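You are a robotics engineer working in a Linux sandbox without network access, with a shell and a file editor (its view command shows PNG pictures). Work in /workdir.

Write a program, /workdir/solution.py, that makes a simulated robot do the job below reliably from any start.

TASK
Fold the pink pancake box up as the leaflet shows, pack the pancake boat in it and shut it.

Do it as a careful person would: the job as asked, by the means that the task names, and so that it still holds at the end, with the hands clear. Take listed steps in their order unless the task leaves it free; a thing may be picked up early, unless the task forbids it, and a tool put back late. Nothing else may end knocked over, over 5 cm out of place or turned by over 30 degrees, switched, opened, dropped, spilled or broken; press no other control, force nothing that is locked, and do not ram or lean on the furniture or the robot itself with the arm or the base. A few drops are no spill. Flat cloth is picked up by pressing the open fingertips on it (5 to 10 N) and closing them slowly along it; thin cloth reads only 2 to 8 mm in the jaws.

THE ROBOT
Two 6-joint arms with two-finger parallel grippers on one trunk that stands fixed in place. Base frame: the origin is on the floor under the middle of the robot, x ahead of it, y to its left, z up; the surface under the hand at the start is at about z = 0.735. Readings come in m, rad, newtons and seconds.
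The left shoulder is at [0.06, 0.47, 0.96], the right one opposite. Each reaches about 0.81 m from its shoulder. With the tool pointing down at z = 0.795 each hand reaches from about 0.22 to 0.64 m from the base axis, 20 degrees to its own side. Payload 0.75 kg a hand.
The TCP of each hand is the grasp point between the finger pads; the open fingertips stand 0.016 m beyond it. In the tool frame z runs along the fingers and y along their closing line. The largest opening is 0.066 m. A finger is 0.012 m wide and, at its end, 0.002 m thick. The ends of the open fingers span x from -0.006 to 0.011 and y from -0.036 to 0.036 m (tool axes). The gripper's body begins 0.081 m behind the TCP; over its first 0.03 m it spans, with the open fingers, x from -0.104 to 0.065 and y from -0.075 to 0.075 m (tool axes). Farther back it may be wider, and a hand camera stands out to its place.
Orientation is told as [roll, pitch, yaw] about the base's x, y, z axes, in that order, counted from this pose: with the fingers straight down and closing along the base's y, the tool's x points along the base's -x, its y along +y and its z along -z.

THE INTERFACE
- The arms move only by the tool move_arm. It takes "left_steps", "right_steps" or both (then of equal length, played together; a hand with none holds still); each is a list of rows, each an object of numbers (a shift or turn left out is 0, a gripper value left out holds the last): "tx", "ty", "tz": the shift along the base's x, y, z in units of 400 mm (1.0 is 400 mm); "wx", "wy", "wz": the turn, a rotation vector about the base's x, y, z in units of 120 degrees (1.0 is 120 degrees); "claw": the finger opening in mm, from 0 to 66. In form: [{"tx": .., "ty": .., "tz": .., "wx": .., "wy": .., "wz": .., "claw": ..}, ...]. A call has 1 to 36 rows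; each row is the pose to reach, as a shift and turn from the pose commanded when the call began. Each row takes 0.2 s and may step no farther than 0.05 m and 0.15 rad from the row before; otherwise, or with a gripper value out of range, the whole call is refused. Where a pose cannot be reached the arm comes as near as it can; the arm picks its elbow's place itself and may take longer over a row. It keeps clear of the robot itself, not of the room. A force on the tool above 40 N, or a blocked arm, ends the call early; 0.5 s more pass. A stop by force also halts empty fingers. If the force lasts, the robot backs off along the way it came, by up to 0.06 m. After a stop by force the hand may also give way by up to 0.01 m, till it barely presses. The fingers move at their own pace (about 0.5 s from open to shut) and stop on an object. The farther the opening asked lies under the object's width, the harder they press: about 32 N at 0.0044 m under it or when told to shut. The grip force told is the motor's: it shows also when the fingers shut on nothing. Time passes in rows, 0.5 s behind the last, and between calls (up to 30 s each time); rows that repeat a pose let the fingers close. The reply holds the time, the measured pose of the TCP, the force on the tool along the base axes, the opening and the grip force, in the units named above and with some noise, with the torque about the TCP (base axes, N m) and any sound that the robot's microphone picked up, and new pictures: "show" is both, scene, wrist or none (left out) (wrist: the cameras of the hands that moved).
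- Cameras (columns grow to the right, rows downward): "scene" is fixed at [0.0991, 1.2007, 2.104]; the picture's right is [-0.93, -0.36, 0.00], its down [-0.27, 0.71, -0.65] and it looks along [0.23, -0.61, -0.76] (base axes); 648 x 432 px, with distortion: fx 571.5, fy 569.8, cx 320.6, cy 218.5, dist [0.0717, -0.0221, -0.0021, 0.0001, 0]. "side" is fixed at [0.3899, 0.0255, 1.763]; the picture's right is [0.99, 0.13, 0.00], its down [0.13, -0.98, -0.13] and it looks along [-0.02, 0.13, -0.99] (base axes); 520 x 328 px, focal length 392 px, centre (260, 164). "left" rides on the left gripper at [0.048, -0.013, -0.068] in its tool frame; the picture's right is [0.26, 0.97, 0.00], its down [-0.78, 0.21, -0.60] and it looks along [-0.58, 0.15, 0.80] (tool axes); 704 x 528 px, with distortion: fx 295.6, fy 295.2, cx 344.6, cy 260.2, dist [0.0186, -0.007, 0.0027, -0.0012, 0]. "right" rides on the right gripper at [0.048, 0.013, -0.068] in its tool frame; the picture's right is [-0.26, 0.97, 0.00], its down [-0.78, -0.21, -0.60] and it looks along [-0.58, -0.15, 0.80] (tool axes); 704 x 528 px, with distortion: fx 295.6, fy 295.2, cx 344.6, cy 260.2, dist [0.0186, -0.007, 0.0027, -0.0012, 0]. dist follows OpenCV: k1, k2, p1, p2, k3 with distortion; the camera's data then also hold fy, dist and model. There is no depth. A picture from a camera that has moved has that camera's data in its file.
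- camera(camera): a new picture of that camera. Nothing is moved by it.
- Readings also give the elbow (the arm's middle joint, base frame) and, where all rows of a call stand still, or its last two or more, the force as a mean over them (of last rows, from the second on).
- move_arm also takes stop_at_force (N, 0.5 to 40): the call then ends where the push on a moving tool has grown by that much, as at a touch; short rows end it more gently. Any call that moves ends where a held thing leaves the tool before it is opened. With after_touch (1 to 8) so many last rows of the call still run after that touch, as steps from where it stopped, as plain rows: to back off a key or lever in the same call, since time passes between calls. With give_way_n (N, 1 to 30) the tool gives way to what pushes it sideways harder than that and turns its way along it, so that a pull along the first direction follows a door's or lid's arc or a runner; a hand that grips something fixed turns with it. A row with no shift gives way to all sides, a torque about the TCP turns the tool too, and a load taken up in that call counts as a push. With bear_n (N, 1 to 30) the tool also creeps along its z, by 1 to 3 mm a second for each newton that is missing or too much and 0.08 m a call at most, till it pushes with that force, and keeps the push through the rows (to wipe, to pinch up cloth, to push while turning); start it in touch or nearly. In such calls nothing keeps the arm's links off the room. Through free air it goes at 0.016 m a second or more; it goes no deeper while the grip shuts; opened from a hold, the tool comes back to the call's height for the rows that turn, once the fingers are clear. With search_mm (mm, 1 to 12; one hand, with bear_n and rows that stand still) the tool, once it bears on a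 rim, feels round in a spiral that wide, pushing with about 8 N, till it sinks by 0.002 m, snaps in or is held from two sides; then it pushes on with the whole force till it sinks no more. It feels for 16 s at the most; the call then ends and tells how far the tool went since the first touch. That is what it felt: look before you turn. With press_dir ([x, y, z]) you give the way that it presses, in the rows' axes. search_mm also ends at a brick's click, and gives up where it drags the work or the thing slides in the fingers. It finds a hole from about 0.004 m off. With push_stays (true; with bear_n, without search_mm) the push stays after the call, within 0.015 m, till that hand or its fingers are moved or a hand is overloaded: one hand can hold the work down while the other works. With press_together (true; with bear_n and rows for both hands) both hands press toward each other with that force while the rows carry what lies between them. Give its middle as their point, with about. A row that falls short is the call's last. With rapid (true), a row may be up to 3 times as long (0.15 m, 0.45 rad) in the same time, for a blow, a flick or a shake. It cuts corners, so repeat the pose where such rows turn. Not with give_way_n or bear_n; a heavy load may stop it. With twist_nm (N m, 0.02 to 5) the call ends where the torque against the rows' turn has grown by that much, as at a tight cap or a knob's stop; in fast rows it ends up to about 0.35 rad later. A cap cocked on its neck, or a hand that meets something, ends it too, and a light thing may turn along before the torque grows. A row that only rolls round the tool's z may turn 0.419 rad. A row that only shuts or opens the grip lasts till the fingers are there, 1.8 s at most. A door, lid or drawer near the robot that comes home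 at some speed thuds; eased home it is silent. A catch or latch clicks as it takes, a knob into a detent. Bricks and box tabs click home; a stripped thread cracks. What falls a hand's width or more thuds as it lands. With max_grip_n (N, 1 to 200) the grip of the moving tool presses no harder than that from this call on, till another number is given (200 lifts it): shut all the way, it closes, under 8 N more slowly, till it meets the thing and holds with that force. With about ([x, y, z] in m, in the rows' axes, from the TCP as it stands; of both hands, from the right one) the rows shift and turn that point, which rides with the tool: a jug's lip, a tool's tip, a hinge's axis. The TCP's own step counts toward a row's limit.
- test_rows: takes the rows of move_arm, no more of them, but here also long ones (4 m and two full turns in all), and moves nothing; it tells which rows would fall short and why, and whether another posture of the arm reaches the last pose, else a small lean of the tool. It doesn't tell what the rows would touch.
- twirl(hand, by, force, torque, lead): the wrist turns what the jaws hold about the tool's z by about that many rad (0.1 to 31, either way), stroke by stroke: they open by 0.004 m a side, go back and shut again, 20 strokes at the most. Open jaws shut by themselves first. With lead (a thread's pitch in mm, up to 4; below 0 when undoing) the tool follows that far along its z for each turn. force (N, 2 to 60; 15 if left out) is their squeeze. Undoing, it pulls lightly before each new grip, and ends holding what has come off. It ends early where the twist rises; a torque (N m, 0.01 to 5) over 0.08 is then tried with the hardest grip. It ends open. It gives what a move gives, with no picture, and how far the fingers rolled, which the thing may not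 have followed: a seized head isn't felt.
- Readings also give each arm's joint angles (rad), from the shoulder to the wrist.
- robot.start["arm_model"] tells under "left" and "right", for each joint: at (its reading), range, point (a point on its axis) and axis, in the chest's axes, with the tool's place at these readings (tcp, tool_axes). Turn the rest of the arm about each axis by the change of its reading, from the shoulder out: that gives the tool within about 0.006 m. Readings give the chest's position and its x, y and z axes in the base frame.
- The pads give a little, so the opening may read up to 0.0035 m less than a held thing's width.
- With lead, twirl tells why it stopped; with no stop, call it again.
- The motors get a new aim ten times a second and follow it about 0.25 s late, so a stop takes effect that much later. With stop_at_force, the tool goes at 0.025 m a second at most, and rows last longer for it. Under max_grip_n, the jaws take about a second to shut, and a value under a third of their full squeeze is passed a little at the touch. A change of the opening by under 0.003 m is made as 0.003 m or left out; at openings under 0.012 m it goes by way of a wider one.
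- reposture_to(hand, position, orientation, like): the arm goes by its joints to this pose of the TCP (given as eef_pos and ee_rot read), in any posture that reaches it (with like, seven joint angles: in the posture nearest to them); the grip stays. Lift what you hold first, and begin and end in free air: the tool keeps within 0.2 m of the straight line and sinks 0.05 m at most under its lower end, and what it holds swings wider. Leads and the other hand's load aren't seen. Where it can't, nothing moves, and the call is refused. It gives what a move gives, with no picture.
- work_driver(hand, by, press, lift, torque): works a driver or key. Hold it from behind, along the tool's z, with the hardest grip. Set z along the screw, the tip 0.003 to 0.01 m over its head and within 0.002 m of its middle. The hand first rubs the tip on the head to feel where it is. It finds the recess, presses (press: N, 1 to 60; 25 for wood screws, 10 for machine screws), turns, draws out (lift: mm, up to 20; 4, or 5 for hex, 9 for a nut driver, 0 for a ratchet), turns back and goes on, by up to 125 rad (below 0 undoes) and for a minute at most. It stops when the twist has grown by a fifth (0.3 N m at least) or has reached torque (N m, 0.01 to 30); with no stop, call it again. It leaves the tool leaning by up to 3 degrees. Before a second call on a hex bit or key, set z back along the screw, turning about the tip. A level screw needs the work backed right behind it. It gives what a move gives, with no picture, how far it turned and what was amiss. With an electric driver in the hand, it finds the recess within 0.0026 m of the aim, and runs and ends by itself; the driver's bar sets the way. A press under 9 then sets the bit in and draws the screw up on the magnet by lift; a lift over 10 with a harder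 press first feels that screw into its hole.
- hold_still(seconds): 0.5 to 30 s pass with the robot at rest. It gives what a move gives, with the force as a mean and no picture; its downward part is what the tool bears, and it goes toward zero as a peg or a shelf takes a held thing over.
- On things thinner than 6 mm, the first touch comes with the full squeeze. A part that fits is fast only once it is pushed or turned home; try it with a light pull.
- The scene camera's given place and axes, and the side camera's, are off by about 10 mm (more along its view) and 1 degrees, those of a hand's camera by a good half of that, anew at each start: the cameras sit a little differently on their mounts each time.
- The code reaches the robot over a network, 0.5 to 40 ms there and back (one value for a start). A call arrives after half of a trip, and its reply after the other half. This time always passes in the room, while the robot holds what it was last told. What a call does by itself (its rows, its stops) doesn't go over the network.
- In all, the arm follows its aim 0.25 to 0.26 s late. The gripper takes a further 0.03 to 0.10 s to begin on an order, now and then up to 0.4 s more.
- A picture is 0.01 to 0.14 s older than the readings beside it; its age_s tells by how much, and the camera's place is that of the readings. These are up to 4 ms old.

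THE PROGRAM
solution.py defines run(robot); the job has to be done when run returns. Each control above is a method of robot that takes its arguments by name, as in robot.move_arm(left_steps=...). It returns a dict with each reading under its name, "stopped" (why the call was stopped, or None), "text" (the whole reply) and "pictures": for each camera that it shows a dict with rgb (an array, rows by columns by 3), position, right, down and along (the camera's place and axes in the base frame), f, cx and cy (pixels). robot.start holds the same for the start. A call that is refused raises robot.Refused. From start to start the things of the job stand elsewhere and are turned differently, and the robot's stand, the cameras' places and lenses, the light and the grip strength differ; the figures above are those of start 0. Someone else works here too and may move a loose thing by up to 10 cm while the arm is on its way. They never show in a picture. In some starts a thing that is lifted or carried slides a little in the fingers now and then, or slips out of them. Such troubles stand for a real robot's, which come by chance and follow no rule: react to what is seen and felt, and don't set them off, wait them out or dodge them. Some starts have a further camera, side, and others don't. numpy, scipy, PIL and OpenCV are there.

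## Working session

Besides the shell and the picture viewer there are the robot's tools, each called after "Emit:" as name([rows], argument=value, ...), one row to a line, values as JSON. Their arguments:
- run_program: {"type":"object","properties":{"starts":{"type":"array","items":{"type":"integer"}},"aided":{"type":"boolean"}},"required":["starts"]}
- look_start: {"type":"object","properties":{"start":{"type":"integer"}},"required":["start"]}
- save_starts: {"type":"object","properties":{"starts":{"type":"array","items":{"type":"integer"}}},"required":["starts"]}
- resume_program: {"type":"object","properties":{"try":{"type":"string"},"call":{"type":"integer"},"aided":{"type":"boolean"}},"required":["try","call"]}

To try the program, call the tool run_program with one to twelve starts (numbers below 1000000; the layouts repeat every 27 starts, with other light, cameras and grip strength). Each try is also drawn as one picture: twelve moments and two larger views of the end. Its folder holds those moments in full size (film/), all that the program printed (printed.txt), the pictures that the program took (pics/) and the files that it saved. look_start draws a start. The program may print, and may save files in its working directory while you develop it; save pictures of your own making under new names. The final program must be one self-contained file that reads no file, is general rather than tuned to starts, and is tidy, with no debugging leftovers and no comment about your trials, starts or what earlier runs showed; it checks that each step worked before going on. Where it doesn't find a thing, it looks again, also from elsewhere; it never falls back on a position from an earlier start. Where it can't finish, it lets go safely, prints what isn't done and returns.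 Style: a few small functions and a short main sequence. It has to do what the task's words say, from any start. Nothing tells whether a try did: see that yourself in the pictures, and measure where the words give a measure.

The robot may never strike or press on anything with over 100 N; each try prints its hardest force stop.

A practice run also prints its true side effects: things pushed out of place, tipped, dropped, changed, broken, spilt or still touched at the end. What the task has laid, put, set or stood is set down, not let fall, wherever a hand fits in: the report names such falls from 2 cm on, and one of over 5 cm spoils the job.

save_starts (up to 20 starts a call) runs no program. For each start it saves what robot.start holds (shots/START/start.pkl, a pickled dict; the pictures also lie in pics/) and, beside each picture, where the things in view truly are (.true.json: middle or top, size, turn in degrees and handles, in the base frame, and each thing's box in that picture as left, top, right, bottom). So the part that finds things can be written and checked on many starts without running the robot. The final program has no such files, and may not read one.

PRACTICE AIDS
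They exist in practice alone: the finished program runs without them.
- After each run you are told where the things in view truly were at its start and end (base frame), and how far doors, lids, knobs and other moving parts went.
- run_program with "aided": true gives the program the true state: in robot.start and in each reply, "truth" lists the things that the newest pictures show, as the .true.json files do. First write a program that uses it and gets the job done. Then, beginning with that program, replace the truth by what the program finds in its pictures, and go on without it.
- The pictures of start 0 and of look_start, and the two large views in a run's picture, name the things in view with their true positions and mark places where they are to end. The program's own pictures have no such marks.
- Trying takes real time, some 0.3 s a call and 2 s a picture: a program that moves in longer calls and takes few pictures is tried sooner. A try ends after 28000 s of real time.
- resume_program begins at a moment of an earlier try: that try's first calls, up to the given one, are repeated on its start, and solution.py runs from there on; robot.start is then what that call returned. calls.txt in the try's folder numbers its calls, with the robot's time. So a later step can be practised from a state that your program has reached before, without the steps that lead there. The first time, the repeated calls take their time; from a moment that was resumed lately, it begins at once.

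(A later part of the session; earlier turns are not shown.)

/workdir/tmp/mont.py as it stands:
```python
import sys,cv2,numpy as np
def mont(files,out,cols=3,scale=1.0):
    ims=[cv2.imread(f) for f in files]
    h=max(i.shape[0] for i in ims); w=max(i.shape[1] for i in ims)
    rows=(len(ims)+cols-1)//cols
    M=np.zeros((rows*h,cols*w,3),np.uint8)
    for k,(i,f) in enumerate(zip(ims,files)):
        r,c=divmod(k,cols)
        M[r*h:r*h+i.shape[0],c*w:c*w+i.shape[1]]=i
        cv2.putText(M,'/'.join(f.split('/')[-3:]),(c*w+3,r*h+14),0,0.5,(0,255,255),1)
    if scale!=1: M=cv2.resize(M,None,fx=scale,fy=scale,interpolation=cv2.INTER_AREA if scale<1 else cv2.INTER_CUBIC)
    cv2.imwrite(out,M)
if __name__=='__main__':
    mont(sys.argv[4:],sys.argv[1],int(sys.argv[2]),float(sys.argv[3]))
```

View /workdir/tmp/a.png

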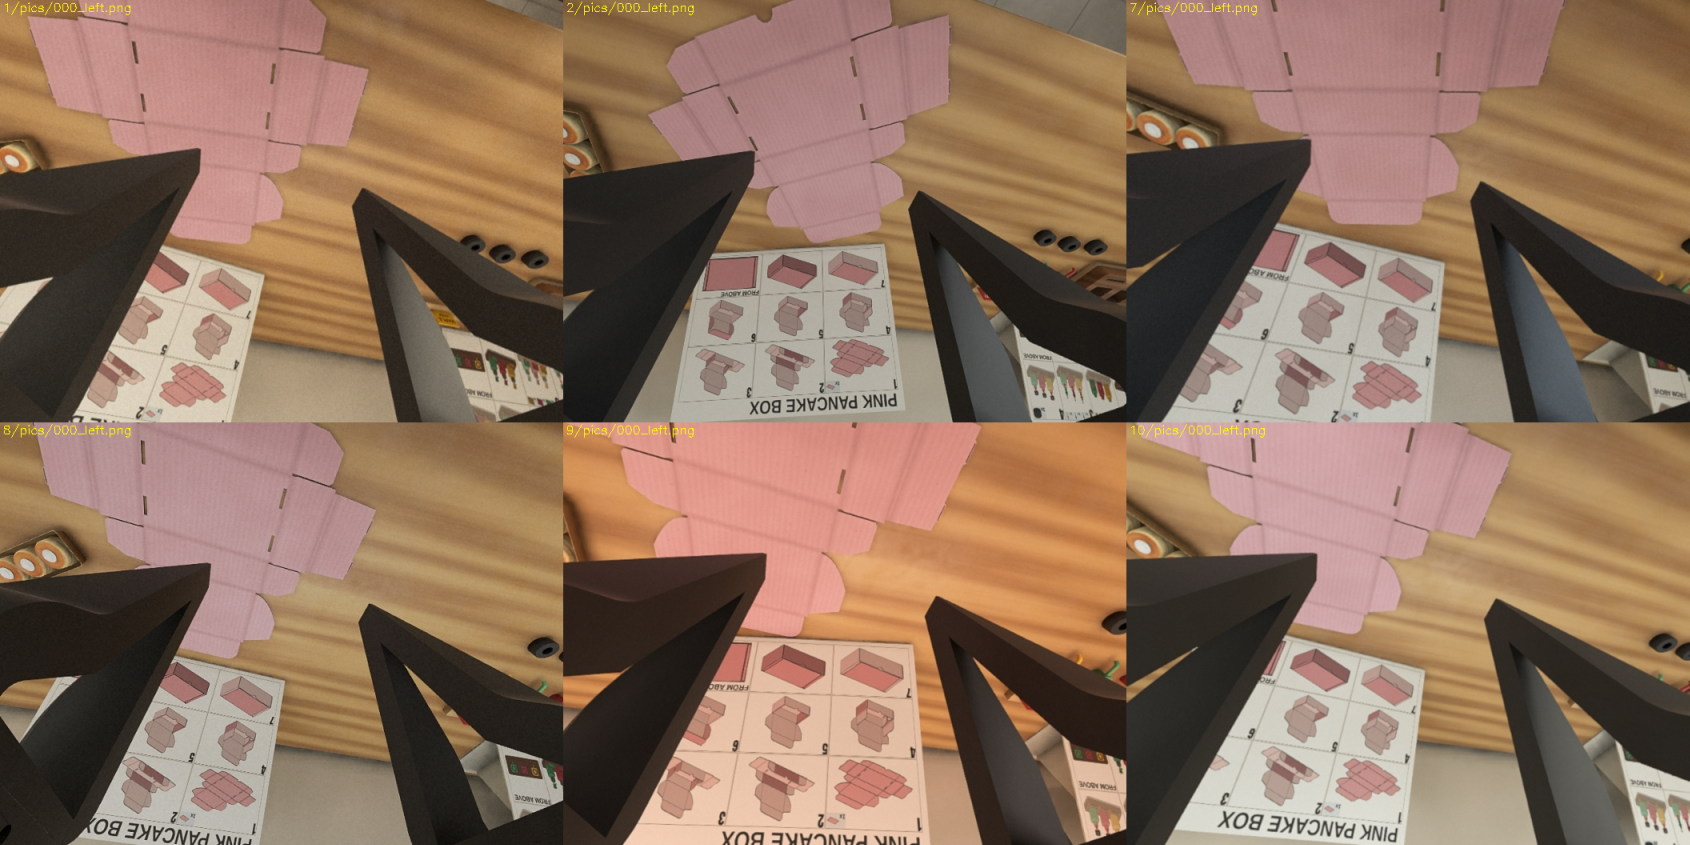

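```bash
cd /workdir; python3 - <<'E'
import json,glob,pickle
import numpy as np
names={}; ex={}
for s in range(27):
    T={}
    for f in glob.glob(f'/workdir/shots/{s}/pics/*.true.json'):
        for t in json.load(open(f))['things']: T[t['name']]=t
    c=np.array(T['pink pancake box']['centre'])
    try: ax=np.array(T['pink pancake box left inner wall']['handles'][0])-np.array(T['pink pancake box right inner wall']['handles'][0]); ax/=np.linalg.norm(ax)
    except: continue
    u=np.array([ax[1],-ax[0],0])
    R=np.array([u,ax,[0,0,1]])
    for n,t in T.items():
        ex[n]=t
        for k in ['centre','pivot','top']:
            if k in t and n!='pancake boat': names.setdefault((n,k),[]).append(R@(np.array(t[k])-c))
        if 'handles' in t: names.setdefault((n,'handle'),[]).append(R@(np.array(t['handles'][0])-c))
        if 'axis' in t: names.setdefault((n,'axis'),[]).append(R@(np.array(t['axis'])))
for k,v in sorted(names.items()): print(k,len(v),np.round(np.mean(v,0)*1000,1),np.round(np.std(v,0)*1000,1))
for n,t in ex.items(): print(n,t.get('shut_open'))
E
python3 - <<'E'
import cv2
i=cv2.imread('/workdir/shots/2/pics/000_left.png')
c=i[295:528,120:440]
c=cv2.rotate(c,cv2.ROTATE_180)
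cv2.imwrite('/workdir/tmp/a.png',cv2.resize(c,None,fx=4,fy=4,interpolation=cv2.INTER_CUBIC))
E
```

```text
('pink pancake box', 'centre') 24 [0. 0. 0.] [0. 0. 0.]
('pink pancake box back wall', 'axis') 23 [-4.0000e-01 -1.0002e+03  0.0000e+00] [2.9 2.5 0. ]
('pink pancake box back wall', 'centre') 23 [88.3 -0.1  0. ] [0.5 0.5 0. ]
('pink pancake box back wall', 'pivot') 23 [59. -0.  0.] [0.5 0.4 0. ]
('pink pancake box front wall', 'axis') 19 [6.0000e-01 1.0006e+03 0.0000e+00] [2.8 2.4 0. ]
('pink pancake box front wall', 'centre') 19 [-87.7  -0.1   0. ] [0.5 0.5 0. ]
('pink pancake box front wall', 'pivot') 19 [-59.   -0.2   0. ] [0.3 0.4 0. ]
('pink pancake box inside', 'top') 24 [ 4.  -0.1  2. ] [0.4 0.5 0. ]
('pink pancake box left back ear', 'axis') 24 [ 1.0003e+03 -3.0000e-01  0.0000e+00] [2.5 2.9 0. ]
('pink pancake box left back ear', 'centre') 24 [ 86.8 121.    0. ] [0.4 0.4 0. ]
('pink pancake box left back ear', 'handle') 24 [ 82.8 141.8   0. ] [0.4 0.5 0. ]
('pink pancake box left back ear', 'pivot') 24 [88.8 94.9  0. ] [0.4 0.4 0. ]
('pink pancake box left front ear', 'axis') 22 [ 1.0003e+03 -2.0000e-01  0.0000e+00] [2.5 2.9 0. ]
('pink pancake box left front ear', 'centre') 22 [-86.7 120.9   0. ] [0.5 0.5 0. ]
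('pink pancake box left front ear', 'handle') 22 [-82.7 141.8   0. ] [0.3 0.5 0. ]
('pink pancake box left front ear', 'pivot') 22 [-88.8  94.8   0. ] [0.5 0.5 0. ]
('pink pancake box left inner wall', 'axis') 24 [ 1.0003e+03 -3.0000e-01  0.0000e+00] [2.5 2.9 0. ]
('pink pancake box left inner wall', 'centre') 24 [ -0.  191.6   0. ] [0.4 0.4 0. ]
('pink pancake box left inner wall', 'handle') 24 [ -0.  212.2   0. ] [0.3 0.5 0. ]
('pink pancake box left inner wall', 'pivot') 24 [ -0. 163.   0.] [0.4 0.4 0. ]
('pink pancake box left lid wing', 'axis') 16 [ 1.e+03 -2.e-01  0.e+00] [2.6 3.1 0. ]
('pink pancake box left lid wing', 'centre') 16 [175.6 108.4   0. ] [0.4 0.4 0. ]
('pink pancake box left lid wing', 'handle') 16 [188.2 127.8   0. ] [0.5 0.4 0. ]
('pink pancake box left lid wing', 'pivot') 16 [172.9  86.9   0. ] [0.4 0.4 0. ]
('pink pancake box left outer wall', 'axis') 24 [ 1.0003e+03 -3.0000e-01  0.0000e+00] [2.5 2.9 0. ]
('pink pancake box left outer wall', 'centre') 24 [  0.  127.5   0. ] [0.4 0.4 0. ]
('pink pancake box left outer wall', 'pivot') 24 [-0.  98.2  0. ] [0.4 0.3 0. ]
('pink pancake box left wall top', 'axis') 24 [ 1.0003e+03 -3.0000e-01  0.0000e+00] [2.5 2.9 0. ]
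('pink pancake box left wall top', 'centre') 24 [-1.000e-01  1.597e+02  0.000e+00] [0.4 0.4 0. ]
('pink pancake box left wall top', 'pivot') 24 [-1.000e-01  1.562e+02  0.000e+00] [0.5 0.4 0. ]
('pink pancake box lid', 'axis') 14 [-3.0000e-01 -1.0003e+03  0.0000e+00] [3.  2.4 0. ]
('pink pancake box lid', 'centre') 14 [1.747e+02 1.000e-01 0.000e+00] [0.3 0.4 0. ]
('pink pancake box lid', 'pivot') 14 [1.171e+02 1.000e-01 0.000e+00] [0.4 0.5 0. ]
('pink pancake box right back ear', 'axis') 21 [-1.0007e+03  7.0000e-01  0.0000e+00] [2.4 2.8 0. ]
('pink pancake box right back ear', 'centre') 21 [  86.7 -121.1    0. ] [0.3 0.4 0. ]
('pink pancake box right back ear', 'handle') 21 [  82.8 -142.     0. ] [0.4 0.5 0. ]
('pink pancake box right back ear', 'pivot') 21 [ 88.8 -95.    0. ] [0.4 0.3 0. ]
('pink pancake box right front ear', 'axis') 17 [-1.0002e+03 -2.0000e-01  0.0000e+00] [2.3 2.9 0. ]
('pink pancake box right front ear', 'centre') 17 [ -86.6 -121.1    0. ] [0.4 0.4 0. ]
('pink pancake box right front ear', 'handle') 17 [ -82.6 -142.1    0. ] [0.6 0.3 0. ]
('pink pancake box right front ear', 'pivot') 17 [-88.8 -95.    0. ] [0.3 0.4 0. ]
('pink pancake box right inner wall', 'axis') 24 [-1.0003e+03  3.0000e-01  0.0000e+00] [2.5 2.9 0. ]
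('pink pancake box right inner wall', 'centre') 24 [   0.  -191.8    0. ] [0.5 0.4 0. ]
('pink pancake box right inner wall', 'handle') 24 [  -0.  -212.3    0. ] [0.3 0.5 0. ]
('pink pancake box right inner wall', 'pivot') 24 [ 1.000e-01 -1.632e+02  0.000e+00] [0.4 0.4 0. ]
('pink pancake box right lid wing', 'axis') 11 [-9.997e+02  5.000e-01  0.000e+00] [2.3 2.7 0. ]
('pink pancake box right lid wing', 'centre') 11 [ 175.7 -108.4    0. ] [0.3 0.4 0. ]
('pink pancake box right lid wing', 'handle') 11 [ 188. -128.    0.] [0.3 0.4 0. ]
('pink pancake box right lid wing', 'pivot') 11 [172.7 -86.9   0. ] [0.6 0.6 0. ]
('pink pancake box right outer wall', 'axis') 22 [-1.0005e+03  1.0000e-01  0.0000e+00] [2.5 2.9 0. ]
('pink pancake box right outer wall', 'centre') 22 [  -0.  -127.7    0. ] [0.5 0.5 0. ]
('pink pancake box right outer wall', 'pivot') 22 [  0.  -98.4   0. ] [0.4 0.4 0. ]
('pink pancake box right wall top', 'axis') 22 [-1.0003e+03  1.0000e-01  0.0000e+00] [2.5 2.8 0. ]
('pink pancake box right wall top', 'centre') 22 [  -0.  -159.9    0. ] [0.5 0.4 0. ]
('pink pancake box right wall top', 'pivot') 22 [   0.  -156.4    0. ] [0.4 0.4 0. ]
('pink pancake box tuck flap', 'axis') 5 [-5.000e-01 -9.993e+02  0.000e+00] [3.9 2.4 0. ]
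('pink pancake box tuck flap', 'centre') 5 [2.572e+02 1.000e-01 0.000e+00] [0.6 0.4 0. ]
('pink pancake box tuck flap', 'handle') 5 [ 2.748e+02 -1.000e-01  0.000e+00] [0.4 0.4 0. ]
('pink pancake box tuck flap', 'pivot') 5 [2.318e+02 2.000e-01 0.000e+00] [0.5 0.4 0. ]
pink pancake box None
pancake boat None
pink pancake box inside None
pink pancake box left wall top [90.0, 0.0]
pink pancake box left inner wall [90.0, 0.0]
pink pancake box left outer wall [90.0, 0.0]
pink pancake box left front ear [90.0, 0.0]
pink pancake box left back ear [90.0, 0.0]
pink pancake box right inner wall [90.0, 0.0]
pink pancake box front wall [90.0, 0.0]
pink pancake box left lid wing [90.0, 0.0]
pink pancake box back wall [90.0, 0.0]
pink pancake box right wall top [90.0, 0.0]
pink pancake box right outer wall [90.0, 0.0]
pink pancake box right front ear [90.0, 0.0]
pink pancake box right back ear [90.0, 0.0]
pink pancake box lid [90.0, 0.0]
pink pancake box tuck flap [90.0, 0.0]
pink pancake box right lid wing [90.0, 0.0]
```

View /workdir/tmp/a.png

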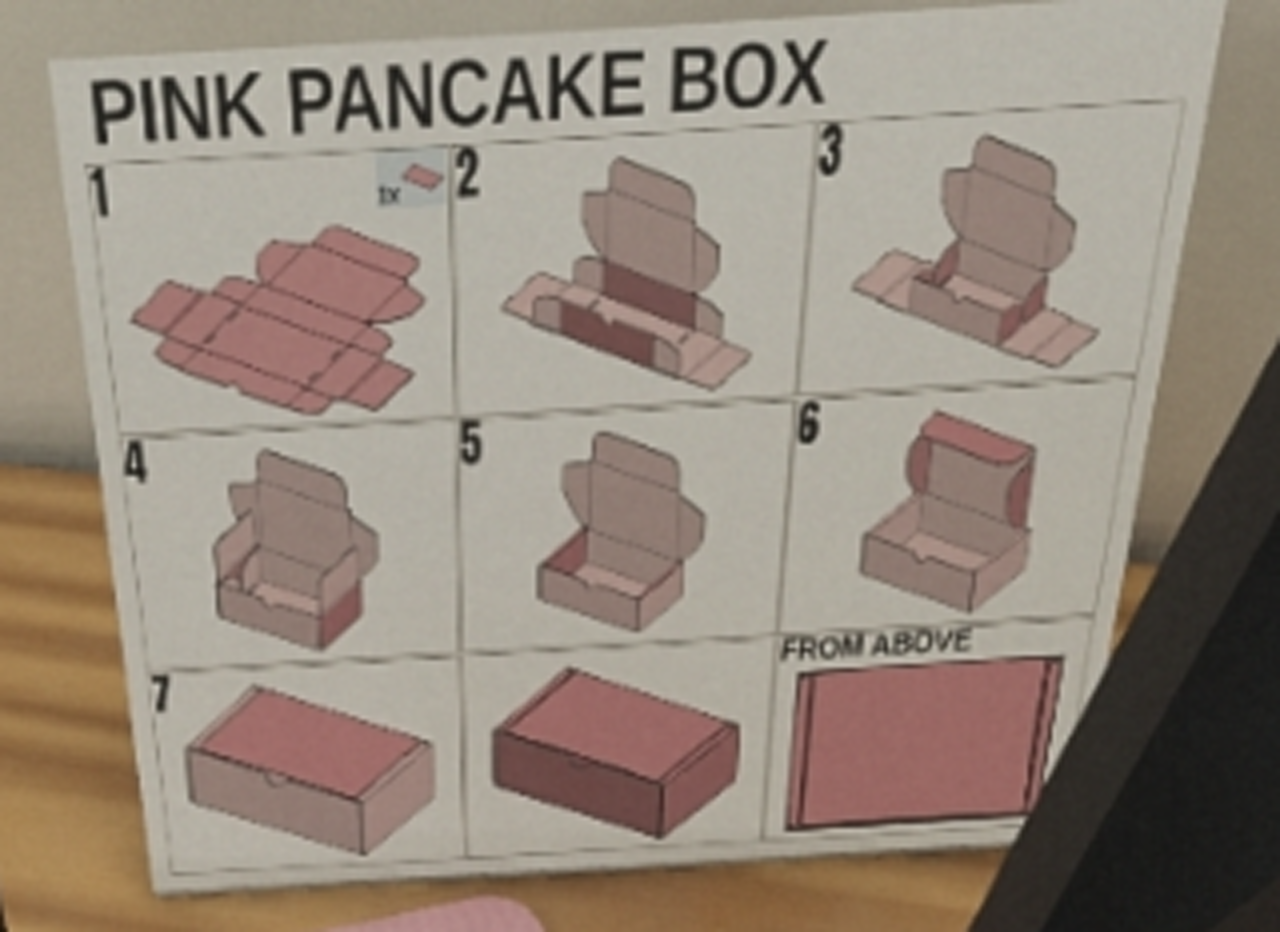

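```bash
cd /workdir
cat > solution.py <<'E'
import numpy as np, time, os, pickle
from scipy.spatial.transform import Rotation as Rot
R0=np.diag([-1.,1,-1])
def pose(r,h): return np.array(r[h+'_eef_pos']), Rot.from_euler('xyz',r[h+'_ee_rot']).as_matrix()@R0
def rows(p0,Ra,p1,Rb,claw=None):
    w=Rot.from_matrix(Rb@Ra.T).as_rotvec(); d=p1-p0
    n=max(1,int(np.ceil(max(np.linalg.norm(d)/.04,np.linalg.norm(w)/.12))))
    out=[]
    for i in range(1,n+1):
        a=d*i/n/.4;b=w*i/n/np.radians(120)
        out.append(dict(tx=a[0],ty=a[1],tz=a[2],wx=b[0],wy=b[1],wz=b[2]))
        if claw is not None: out[-1]['claw']=claw
    return out
def run(robot):
    print(os.getcwd(), [a for a in dir(robot) if not a.startswith('_')])
    s=robot.start
    print(s.keys()); print(len(s['truth']),s['truth'][:3])
    cmd={h:pose(s,h) for h in('left','right')}
    def go(h,p,R,claw=None,show=None):
        t=time.time()
        kw={h+'_steps':rows(*cmd[h],np.array(p),R,claw)}
        if show: kw['show']=show
        r=robot.move_arm(**kw); cmd[h]=(np.array(p),R)
        print('GO',h,p,'real',time.time()-t); print(r['text']); print(r.keys(), len(r.get('truth',[])))
        return r
    E=lambda r,p,y:Rot.from_euler('xyz',[r,p,y],degrees=True).as_matrix()@R0
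    go('right',[.3,-.25,1.0],E(0,0,0))
    go('left',[.30,.236,.93],E(0,30,-8),show='both')
    go('left',[.42,.236,.90],E(0,20,-8),show='wrist')
    go('left',[.33,.36,.86],E(0,20,-8),show='wrist')
    go('left',[.25,.36,.80],E(0,0,-8),show='wrist')
    go('left',[.25,.36,.80],E(0,0,-8),claw=0,show='wrist')
    r=go('left',[.35,.0,.90],E(0,0,0),claw=0,show='wrist')
    go('right',[.35,-.17,.88],E(50,0,0),show='both')
    go('right',[.35,-.17,.88],E(0,-30,90),show='both')
    print(robot.test_rows(left_steps=[dict(tx=.2,wy=-.5)]))
    r=robot.camera(camera='side'); print(r.keys(), r['text'])
    r=robot.hold_still(seconds=1); print(r.keys(), r['text'])
E
```

```text
(no output)
```

Emit:
run_program(starts=[0], aided=true)

```text
start 0: the program ran to its end; ended at 18 s after 12 calls; force stops 0; side effects: none; picture: runs/003_start0/film.png
truly, at the start (base frame, m): pink pancake box middle [0.329, 0.236, 0.736], turned -98.0 degrees; pancake boat middle [0.503, -0.078, 0.753], turned -80.0 degrees; pink pancake box inside top [0.333, 0.235, 0.738], turned -98.0 degrees; pink pancake box left wall top middle [0.352, 0.394, 0.736], turned to 0.0 degrees (shut 90.0, open 0.0); pink pancake box left inner wall middle [0.356, 0.426, 0.736], turned to 0.0 degrees (shut 90.0, open 0.0); pink pancake box left outer wall middle [0.347, 0.362, 0.736], turned to -0.0 degrees (shut 90.0, open 0.0); pink pancake box left front ear middle [0.26, 0.368, 0.736], turned to -0.0 degrees (shut 90.0, open 0.0); pink pancake box left back ear middle [0.432, 0.344, 0.736], turned to 0.0 degrees (shut 90.0, open 0.0); pink pancake box right inner wall middle [0.302, 0.046, 0.736], turned to 0.0 degrees (shut 90.0, open 0.0); pink pancake box front wall middle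 [0.242, 0.248, 0.736], turned to 0.0 degrees (shut 90.0, open 0.0); pink pancake box left lid wing middle [0.518, 0.319, 0.736], turned to 0.0 degrees (shut 90.0, open 0.0); pink pancake box back wall middle [0.417, 0.224, 0.736], turned to -0.0 degrees (shut 90.0, open 0.0); pink pancake box right wall top middle [0.307, 0.078, 0.736], turned to 0.0 degrees (shut 90.0, open 0.0); pink pancake box right outer wall middle [0.311, 0.11, 0.736], turned to -0.0 degrees (shut 90.0, open 0.0); pink pancake box right front ear middle [0.227, 0.128, 0.736], turned to -0.0 degrees (shut 90.0, open 0.0); pink pancake box right back ear middle [0.398, 0.104, 0.736], turned to 0.0 degrees (shut 90.0, open 0.0)
truly, at the end (base frame, m): pink pancake box middle [0.329, 0.236, 0.736], turned -98.0 degrees; pancake boat middle [0.503, -0.078, 0.753], turned -80.0 degrees; pink pancake box inside top [0.333, 0.235, 0.738], turned -98.0 degrees; pink pancake box right inner wall middle [0.302, 0.046, 0.736], turned to 0.0 degrees (shut 90.0, open 0.0); pink pancake box right wall top middle [0.307, 0.078, 0.736], turned to 0.0 degrees (shut 90.0, open 0.0); pink pancake box right outer wall middle [0.311, 0.11, 0.736], turned to -0.0 degrees (shut 90.0, open 0.0); pink pancake box right back ear middle [0.398, 0.104, 0.736], turned to 0.0 degrees (shut 90.0, open 0.0); pink pancake box right front ear middle [0.227, 0.128, 0.736], turned to -0.0 degrees (shut 90.0, open 0.0); pink pancake box right lid wing middle [0.488, 0.104, 0.736], turned to 0.0 degrees (shut 90.0, open 0.0); wooden crank knob middle [0.46, -0.39, 0.753], turned -90.0 degrees; beater whisk middle [0.585, -0.311, 0.819], turned -90.0 degrees; pink pancake box back wall middle [0.417, 0.224, 0.736], turned to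 -0.0 degrees (shut 90.0, open 0.0); whisk rack middle [0.585, -0.345, 0.8], turned -90.0 degrees; pink pancake box lid middle [0.502, 0.211, 0.736], turned to -0.0 degrees (shut 90.0, open 0.0); pink pancake box front wall middle [0.242, 0.248, 0.736], turned to 0.0 degrees (shut 90.0, open 0.0); beater whisk middle [0.585, -0.379, 0.819], turned -90.0 degrees
truly, parts that move: pink pancake box left wall top turns from 90 (shut) to 0 (open) degrees: 0 at the start, 0 to 0 on the way, 0 at the end; pink pancake box left inner wall turns from 90 (shut) to 0 (open) degrees: 0 at the start, 0 to 0 on the way, 0 at the end; pink pancake box left outer wall turns from 90 (shut) to 0 (open) degrees: -0 at the start, -0 to -0 on the way, -0 at the end; pink pancake box left front ear turns from 90 (shut) to 0 (open) degrees: -0 at the start, -0 to -0 on the way, -0 at the end; pink pancake box left back ear turns from 90 (shut) to 0 (open) degrees: 0 at the start, 0 to 0 on the way, 0 at the end; pink pancake box right inner wall turns from 90 (shut) to 0 (open) degrees: 0 at the start, 0 to 0 on the way, 0 at the end; pink pancake box front wall turns from 90 (shut) to 0 (open) degrees: 0 at the start, 0 to 0 on the way, 0 at the end; pink pancake box left lid wing turns from 90 (shut) to 0 (open) degrees: 0 at the start, 0 to 0 on the way, 0 at the end
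'pivot': [0.488, 0.126, 0.736], 'now': 0.0, 'shut_open': [90.0, 0.0]}, {'name': 'wooden crank knob', 'centre': [0.46, -0.39, 0.753], 'size': [0.025, 0.025, 0.036], 'yaw': -90.0, 'tilt': 0, 'foot_top_z': [0.735, 0.77]}, {'name': 'beater whisk', 'centre': [0.585, -0.311, 0.819], 'size': [0.04, 0.04, 0.14], 'yaw': -90.0, 'tilt': 0, 'foot_top_z': [0.749, 0.889]}, {'name': 'pink pancake box back wall', 'centre': [0.417, 0.224, 0.736], 'moves': 'turns', 'axis': [-0.14, -0.99, 0.0], 'pivot': [0.388, 0.228, 0.736], 'now': -0.0, 'shut_open': [90.0, 0.0]}, {'name': 'whisk rack', 'centre': [0.585, -0.345, 0.8], 'size': [0.136, 0.076, 0.13], 'yaw': -90.0, 'tilt': 0, 'foot_top_z': [0.735, 0.865]}, {'name': 'pink pancake box lid', 'centre': [0.502, 0.211, 0.736], 'moves': 'turns', 'axis': [-0.14, -0.99, 0.0], 'pivot': [0.445, 0.22, 0.736], 'now': -0.0, 'shut_open': [90.0, 0.0]}, {'name': 'pink pancake box front wall', 'centre': [0.242, 0.248, 0.736], 'moves': 'turns', 'axis': [0.14, 0.99, 0.0], 'pivot': [0.271, 0.244, 0.736], 'now': 0.0, 'shut_open': [90.0, 0.0]}, {'name': 'beater whisk', 'centre': [0.585, -0.379, 0.819], 'size': [0.04, 0.04, 0.14], 'yaw': -90.0, 'tilt': 0, 'foot_top_z': [0.749, 0.889]}], 'pictures': {}}
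dict_keys(['stopped', 'text', 'taken', 'truth', 'pictures']) taken
dict_keys(['stopped', 'text', 't', 'left_eef_pos', 'left_ee_rot', 'left_wrist_force', 'left_mean force', 'left_wrist_torque', 'left_width', 'left_gripper_force', 'left_joint angles', 'left_elbow', 'right_eef_pos', 'right_ee_rot', 'right_wrist_force', 'right_mean force', 'right_wrist_torque', 'right_width', 'right_gripper_force', 'right_joint angles', 'right_elbow', 'chest position', 'chest axes', 'truth', 'pictures']) t: 17.9
left_eef_pos: [0.3469, 0.0003, 0.8946]
left_ee_rot: [0.014, -0.003, -0.007]
left_wrist_force: [-4.5, 6.6, -0.9]
left_mean force: [-4.8, 7.52, -0.5]
left_wrist_torque: [-0.11, -0.11, -0.04]
left_width: 0.0
left_gripper_force: 22.8
left_joint angles: [1.026, 0.787, 0.0, 0.901, -0.01, 1.463, 1.021]
left_elbow: [0.1919, 0.2521, 1.129]
right_eef_pos: [0.3455, -0.1752, 0.8762]
right_ee_rot: [0.059, -0.512, 1.546]
right_wrist_force: [1.1, 0.4, -3.3]
right_mean force: [0.52, -0.06, -3.88]
right_wrist_torque: [0.05, 0.06, -0.04]
right_width: 0.0661
right_gripper_force: 0.0
right_joint angles: [0.59, 0.216, 0.0, 2.04, 0.689, 0.75, -1.456]
right_elbow: [0.1619, -0.402, 1.24]
chest position: [0.0001, -0.0, 0.9601]
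chest axes: [[1.0, 0.0, 0.0], [0.0, 1.0, 0.0], [0.0, 0.0, 1.0]]
```

```bash
cd /workdir; ls runs/003_start0 runs/003_start0/pics; cut -c1-400 runs/003_start0/printed.txt | grep -v -E "chest|elbow|dict_keys" | head -120; cat runs/003_start0/calls.txt | cut -c1-200
```

```text
runs/003_start0:
calls.txt
film
film.png
pics
printed.txt
solution.py

runs/003_start0/pics:
000_left.json
000_left.png
000_right.json
000_right.png
000_scene.json
000_scene.png
000_side.json
000_side.png
002_left.json
002_left.png
002_scene.json
002_scene.png
003_left.json
003_left.png
004_left.json
004_left.png
005_left.json
005_left.png
006_left.json
006_left.png
007_left.json
007_left.png
009_right.json
009_right.png
009_scene.json
009_scene.png
010_right.json
010_right.png
010_scene.json
010_scene.png
012_side.json
012_side.png
/workdir/runs/003_start0 ['Refused', 'start']
16 [{'name': 'pink pancake box', 'centre': [0.329, 0.236, 0.736], 'size': [0.196, 0.118, 0.003], 'yaw': -98.0, 'tilt': 0, 'foot_top_z': [0.735, 0.738]}, {'name': 'pancake boat', 'centre': [0.503, -0.078, 0.753], 'size': [0.146, 0.056, 0.036], 'yaw': -80.0, 'tilt': 0, 'foot_top_z': [0.735, 0.771]}, {'name': 'pink pancake box inside', 'top': [0.333, 0.235, 0.738], 'size': [0.152, 0.091], 'yaw': -98.
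GO right [0.3, -0.25, 1.0] real 1.9453914165496826
t: 1.8
left_eef_pos: [0.346, 0.4062, 0.9893]
left_ee_rot: [0.005, 0.011, -0.002]
left_wrist_force: [-1.8, 0.1, 0.4]
left_wrist_torque: [0.07, -0.08, -0.03]
left_width: 0.0661
left_gripper_force: 0.0
left_joint angles: [0.22, -0.18, 0.0, 2.009, -0.002, 1.323, 0.218]
right_eef_pos: [0.3044, -0.2507, 1.0036]
right_ee_rot: [0.002, 0.004, 0.0]
right_wrist_force: [4.9, 4.7, 1.3]
right_wrist_torque: [-0.13, 0.07, 0.04]
right_width: 0.0661
right_gripper_force: 0.0
right_joint angles: [0.73, -0.08, 0.0, 1.855, 0.003, 1.37, 0.726]
right joints allow a turn about the tool's z of: [2.269, -3.665]
GO left [0.3, 0.236, 0.93] real 4.483990669250488
t: 3.3
left_eef_pos: [0.2999, 0.2363, 0.9296]
left_ee_rot: [0.007, 0.512, -0.141]
left_wrist_force: [-3.9, 3.3, -0.9]
left_wrist_torque: [-0.06, -0.17, 0.01]
left_width: 0.0661
left_gripper_force: 0.1
left_joint angles: [0.637, 0.302, 0.0, 1.7, 0.229, 1.602, 0.445]
right_eef_pos: [0.304, -0.251, 1.0029]
right_ee_rot: [0.002, 0.004, 0.002]
right_wrist_force: [3.8, 4.2, 1.6]
right_wrist_torque: [-0.08, 0.05, -0.02]
right_width: 0.0661
right_gripper_force: 0.0
right_joint angles: [0.73, -0.082, 0.0, 1.859, 0.005, 1.367, 0.724]
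left joints allow a turn about the tool's z of: [3.491, -2.618]
GO left [0.42, 0.236, 0.9] real 2.369786262512207
t: 4.6
left_eef_pos: [0.4172, 0.2365, 0.8977]
left_ee_rot: [0.002, 0.358, -0.136]
left_wrist_force: [-6.4, 3.8, -0.1]
left_wrist_torque: [0.01, 0.19, 0.02]
left_width: 0.0661
left_gripper_force: 0.1
left_joint angles: [0.518, 0.552, 0.0, 1.356, 0.131, 1.569, 0.36]
right_eef_pos: [0.3039, -0.2511, 1.0028]
right_ee_rot: [0.002, 0.004, 0.002]
right_wrist_force: [4.0, 4.3, 1.5]
right_wrist_torque: [-0.12, 0.11, 0.01]
right_width: 0.0661
right_gripper_force: 0.1
right_joint angles: [0.73, -0.084, 0.0, 1.861, 0.005, 1.367, 0.724]
left joints allow a turn about the tool's z of: [3.316, -2.618]
GO left [0.33, 0.36, 0.86] real 2.3265364170074463
t: 5.9
left_eef_pos: [0.3303, 0.3592, 0.8563]
left_ee_rot: [-0.003, 0.361, -0.136]
left_wrist_force: [5.9, -2.4, -1.7]
left_wrist_torque: [0.01, 0.17, 0.04]
left_width: 0.0661
left_gripper_force: 0.1
left_joint angles: [0.339, 0.248, 0.0, 2.023, 0.079, 1.227, 0.162]
right_eef_pos: [0.3038, -0.2512, 1.0028]
right_ee_rot: [0.003, 0.004, 0.002]
right_wrist_force: [3.1, 3.0, 0.9]
right_wrist_torque: [-0.14, 0.13, 0.0]
right_width: 0.0661
right_gripper_force: 0.0
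right_joint angles: [0.73, -0.084, 0.0, 1.861, 0.005, 1.367, 0.724]
left joints allow a turn about the tool's z of: [3.142, -2.793]
GO left [0.25, 0.36, 0.8] real 1.8556673526763916
t: 7.1
left_eef_pos: [0.2496, 0.3578, 0.8012]
left_ee_rot: [0.002, 0.007, -0.135]
left_wrist_force: [3.6, -2.2, -2.2]
left_wrist_torque: [-0.01, 0.08, 0.01]
left_width: 0.0661
left_gripper_force: 0.0
left_joint angles: [0.532, 0.026, 0.0, 2.574, 0.002, 0.548, 0.394]
right_eef_pos: [0.3037, -0.2513, 1.0027]
right_ee_rot: [0.003, 0.004, 0.002]
right_wrist_force: [4.0, 3.6, 0.3]
right_wrist_torque: [-0.11, 0.09, 0.01]
right_width: 0.0661
right_gripper_force: 0.1
right_joint angles: [0.73, -0.084, 0.0, 1.861, 0.005, 1.367, 0.724]
left joints allow a turn about the tool's z of: [3.491, -2.618]
GO left [0.25, 0.36, 0.8] real 2.0936615467071533
t: 8.2
left_eef_pos: [0.2488, 0.3579, 0.8012]
left_ee_rot: [-0.002, 0.0, -0.147]
left_wrist_force: [3.6, -2.2, -2.1]
left_mean force: [3.58, -2.37, -2.31]
left_wrist_torque: [0.12, 0.18, -0.07]
left_width: 0.0
left_gripper_force: 22.4
left_joint angles: [0.534, 0.021, 0.0, 2.583, 0.003, 0.538, 0.384]
right_eef_pos: [0.3036, -0.2514, 1.0027]
right_ee_rot: [0.003, 0.004, 0.002]
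right_wrist_force: [4.0, 2.6, 0.4]
right_mean force: [3.47, 3.47, 0.62]
right_wrist_torque: [-0.11, 0.07, 0.01]
right_width: 0.0661
right_gripper_force: 0.0
right_joint angles: [0.73, -0.084, 0.0, 1.861, 0.005, 1.367, 0.724]
left joints allow a turn about the tool's z of: [3.491, -2.618]
GO left [0.35, 0.0, 0.9] real 4.0013086795806885
t: 10.8
left_eef_pos: [0.3462, 0.0015, 0.8935]
left_ee_rot: [0.016, -0.003, -0.007]
left_wrist_force: [-6.8, 8.2, -0.1]
left_wrist_torque: [-0.05, -0.12, -0.03]
left_width: 0.0
left_gripper_force: 22.6
left_joint angles: [1.026, 0.782, 0.0, 0.913, -0.01, 1.457, 1.019]
right_eef_pos: [0.3035, -0.2515, 1.0027]
right_ee_rot: [0.003, 0.004, 0.002]
right_wrist_force: [3.6, 2.9, 0.1]
right_wrist_torque: [-0.1, 0.01, 0.01]
right_width: 0.0661
1 1.8 s move_arm
2 3.3 s move_arm
3 4.6 s move_arm
4 5.9 s move_arm
5 7.1 s move_arm
6 8.2 s move_arm
7 10.8 s move_arm
8 12.9 s move_arm
9 16.3 s move_arm
10 16.4 s test_rows
11 16.4 s camera
12 17.9 s hold_still
```

```bash
cd /workdir; R=runs/003_start0/pics; python3 tmp/mont.py tmp/a.png 2 1 $R/00{2,3,4,5}_left.png;  python3 tmp/mont.py tmp/b.png 2 1 $R/006_left.png $R/009_right.png $R/010_right.png $R/009_scene.png; grep -A3 "'stopped'" runs/003_start0/printed.txt | grep "^{" | cut -c1-900
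```

```text
{'stopped': None, 'text': 'every row is in reach', 'every row is in reach': '', 'truth': [{'name': 'pink pancake box', 'centre': [0.329, 0.236, 0.736], 'size': [0.196, 0.118, 0.003], 'yaw': -98.0, 'tilt': 0, 'foot_top_z': [0.735, 0.738]}, {'name': 'pancake boat', 'centre': [0.503, -0.078, 0.753], 'size': [0.146, 0.056, 0.036], 'yaw': -80.0, 'tilt': 0, 'foot_top_z': [0.735, 0.771]}, {'name': 'pink pancake box inside', 'top': [0.333, 0.235, 0.738], 'size': [0.152, 0.091], 'yaw': -98.0}, {'name': 'pink pancake box right inner wall', 'centre': [0.302, 0.046, 0.736], 'handles': [[0.3, 0.026, 0.736]], 'moves': 'turns', 'axis': [-0.99, 0.14, 0.0], 'pivot': [0.306, 0.074, 0.736], 'now': 0.0, 'shut_open': [90.0, 0.0]}, {'name': 'pink pancake box right wall top', 'centre': [0.307, 0.078, 0.736], 'moves': 'turns', 'axis': [-0.99, 0.14, 0.0], 'pivot': [0.307, 0.081, 0.736], 'now': 0.0, 'shut_open': 
```

View /workdir/tmp/a.png

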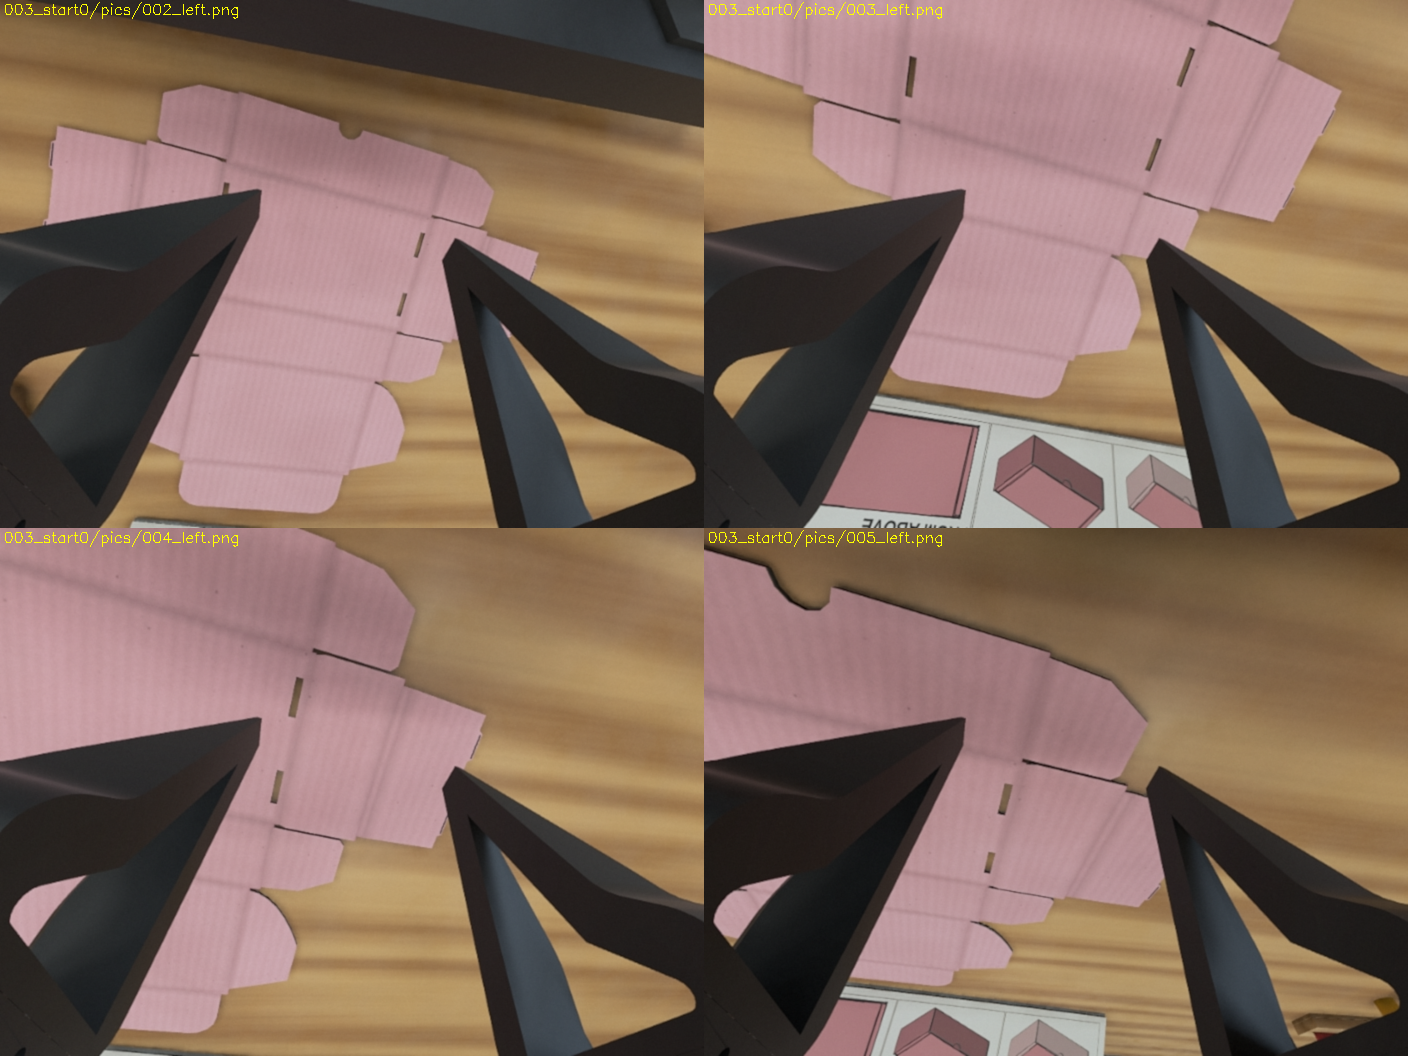

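View /workdir/tmp/b.png

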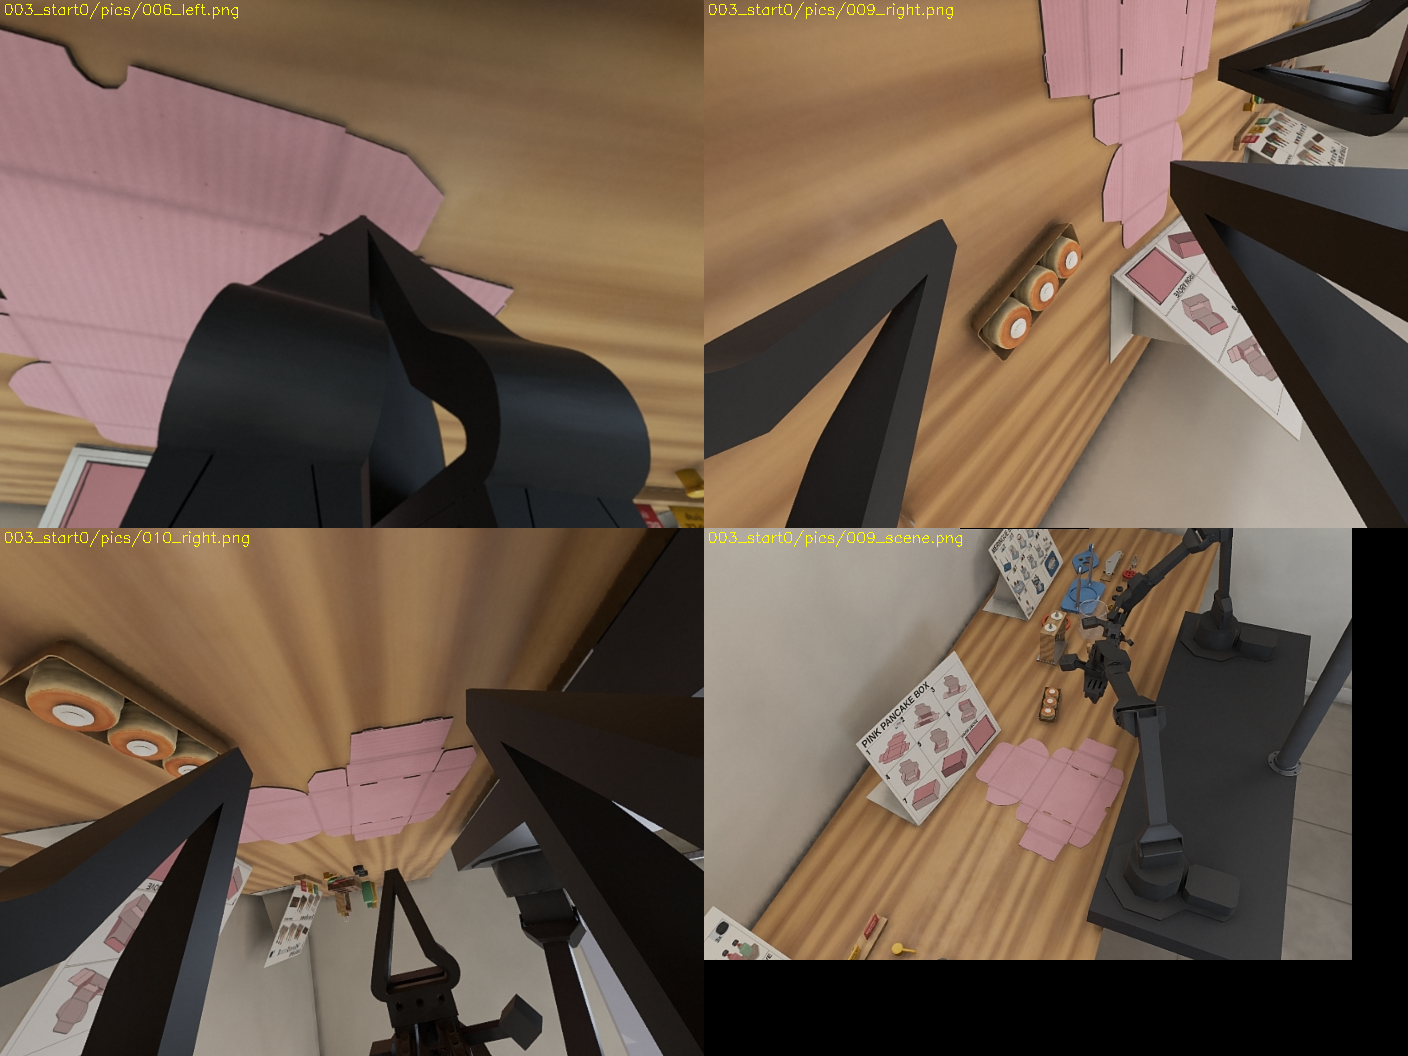

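```bash
cd /workdir; cat > tmp/cam.py <<'E'
import json,cv2,numpy as np
from scipy.spatial.transform import Rotation as Rot
def load(f):
    d=json.load(open(f.replace('.png','.json'))); d['rgb']=cv2.imread(f)[:,:,::-1].copy()
    return d
def campose(d):
    R=np.array([d['right'],d['down'],d['along']]).T
    U,_,V=np.linalg.svd(R); T=np.eye(4); T[:3,:3]=U@V; T[:3,3]=d['position']; return T
def proj(d,T,P):
    Q=(np.asarray(P,float)-T[:3,3])@T[:3,:3]
    x,y=Q[...,0]/Q[...,2],Q[...,1]/Q[...,2]
    k1,k2,p1,p2,k3=d.get('dist',[0]*5)
    r2=x*x+y*y; g=1+k1*r2+k2*r2*r2+k3*r2**3
    xd=x*g+2*p1*x*y+p2*(r2+2*x*x); yd=y*g+p1*(r2+2*y*y)+2*p2*x*y
    return np.stack([d['f']*xd+d['cx'],d.get('fy',d['f'])*yd+d['cy']],-1)
def rectify(d,T,z=0.003,res=3,ur=(-130,300),vr=(-235,235)):
    u=np.arange(ur[1],ur[0],-1/res)/1e3; v=np.arange(vr[1],vr[0],-1/res)/1e3
    P=np.stack([*np.meshgrid(u,v,indexing='ij'),np.full((len(u),len(v)),z)],-1)
    m=proj(d,T,P).astype(np.float32)
    im=cv2.remap(d['rgb'],m[...,0],m[...,1],cv2.INTER_CUBIC)
    return im
def grid(im,res,ur,vr,step=20):
    im=im.copy()
    for u in range(int(np.ceil(ur[0]/step))*step,ur[1],step):
        r=int((ur[1]-u)*res); im[r,::4]=(0,0,255); cv2.putText(im,str(u),(0,r),0,.4,(255,255,0))
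    for v in range(int(np.ceil(vr[0]/step))*step,vr[1],step):
        c=min(int((vr[1]-v)*res),im.shape[1]-1); im[::4,c]=(0,0,255); cv2.putText(im,str(v),(c,10),0,.4,(255,255,0))
    return im
E
cat > tmp/r1.py <<'E'
from cam import *
from scipy.optimize import least_squares
d=load('../runs/003_start0/pics/002_left.png')
B=np.eye(4);B[:3,:3]=Rot.from_euler('z',-8,degrees=True).as_matrix();B[:3,3]=[.329,.236,.735]
T=np.linalg.inv(B)@campose(d)
im=grid(rectify(d,T),3,(-130,300),(-235,235))
cv2.imwrite('a.png',im[:,:,::-1])
E
cd tmp; python3 r1.py
```

```text
(no output)
```

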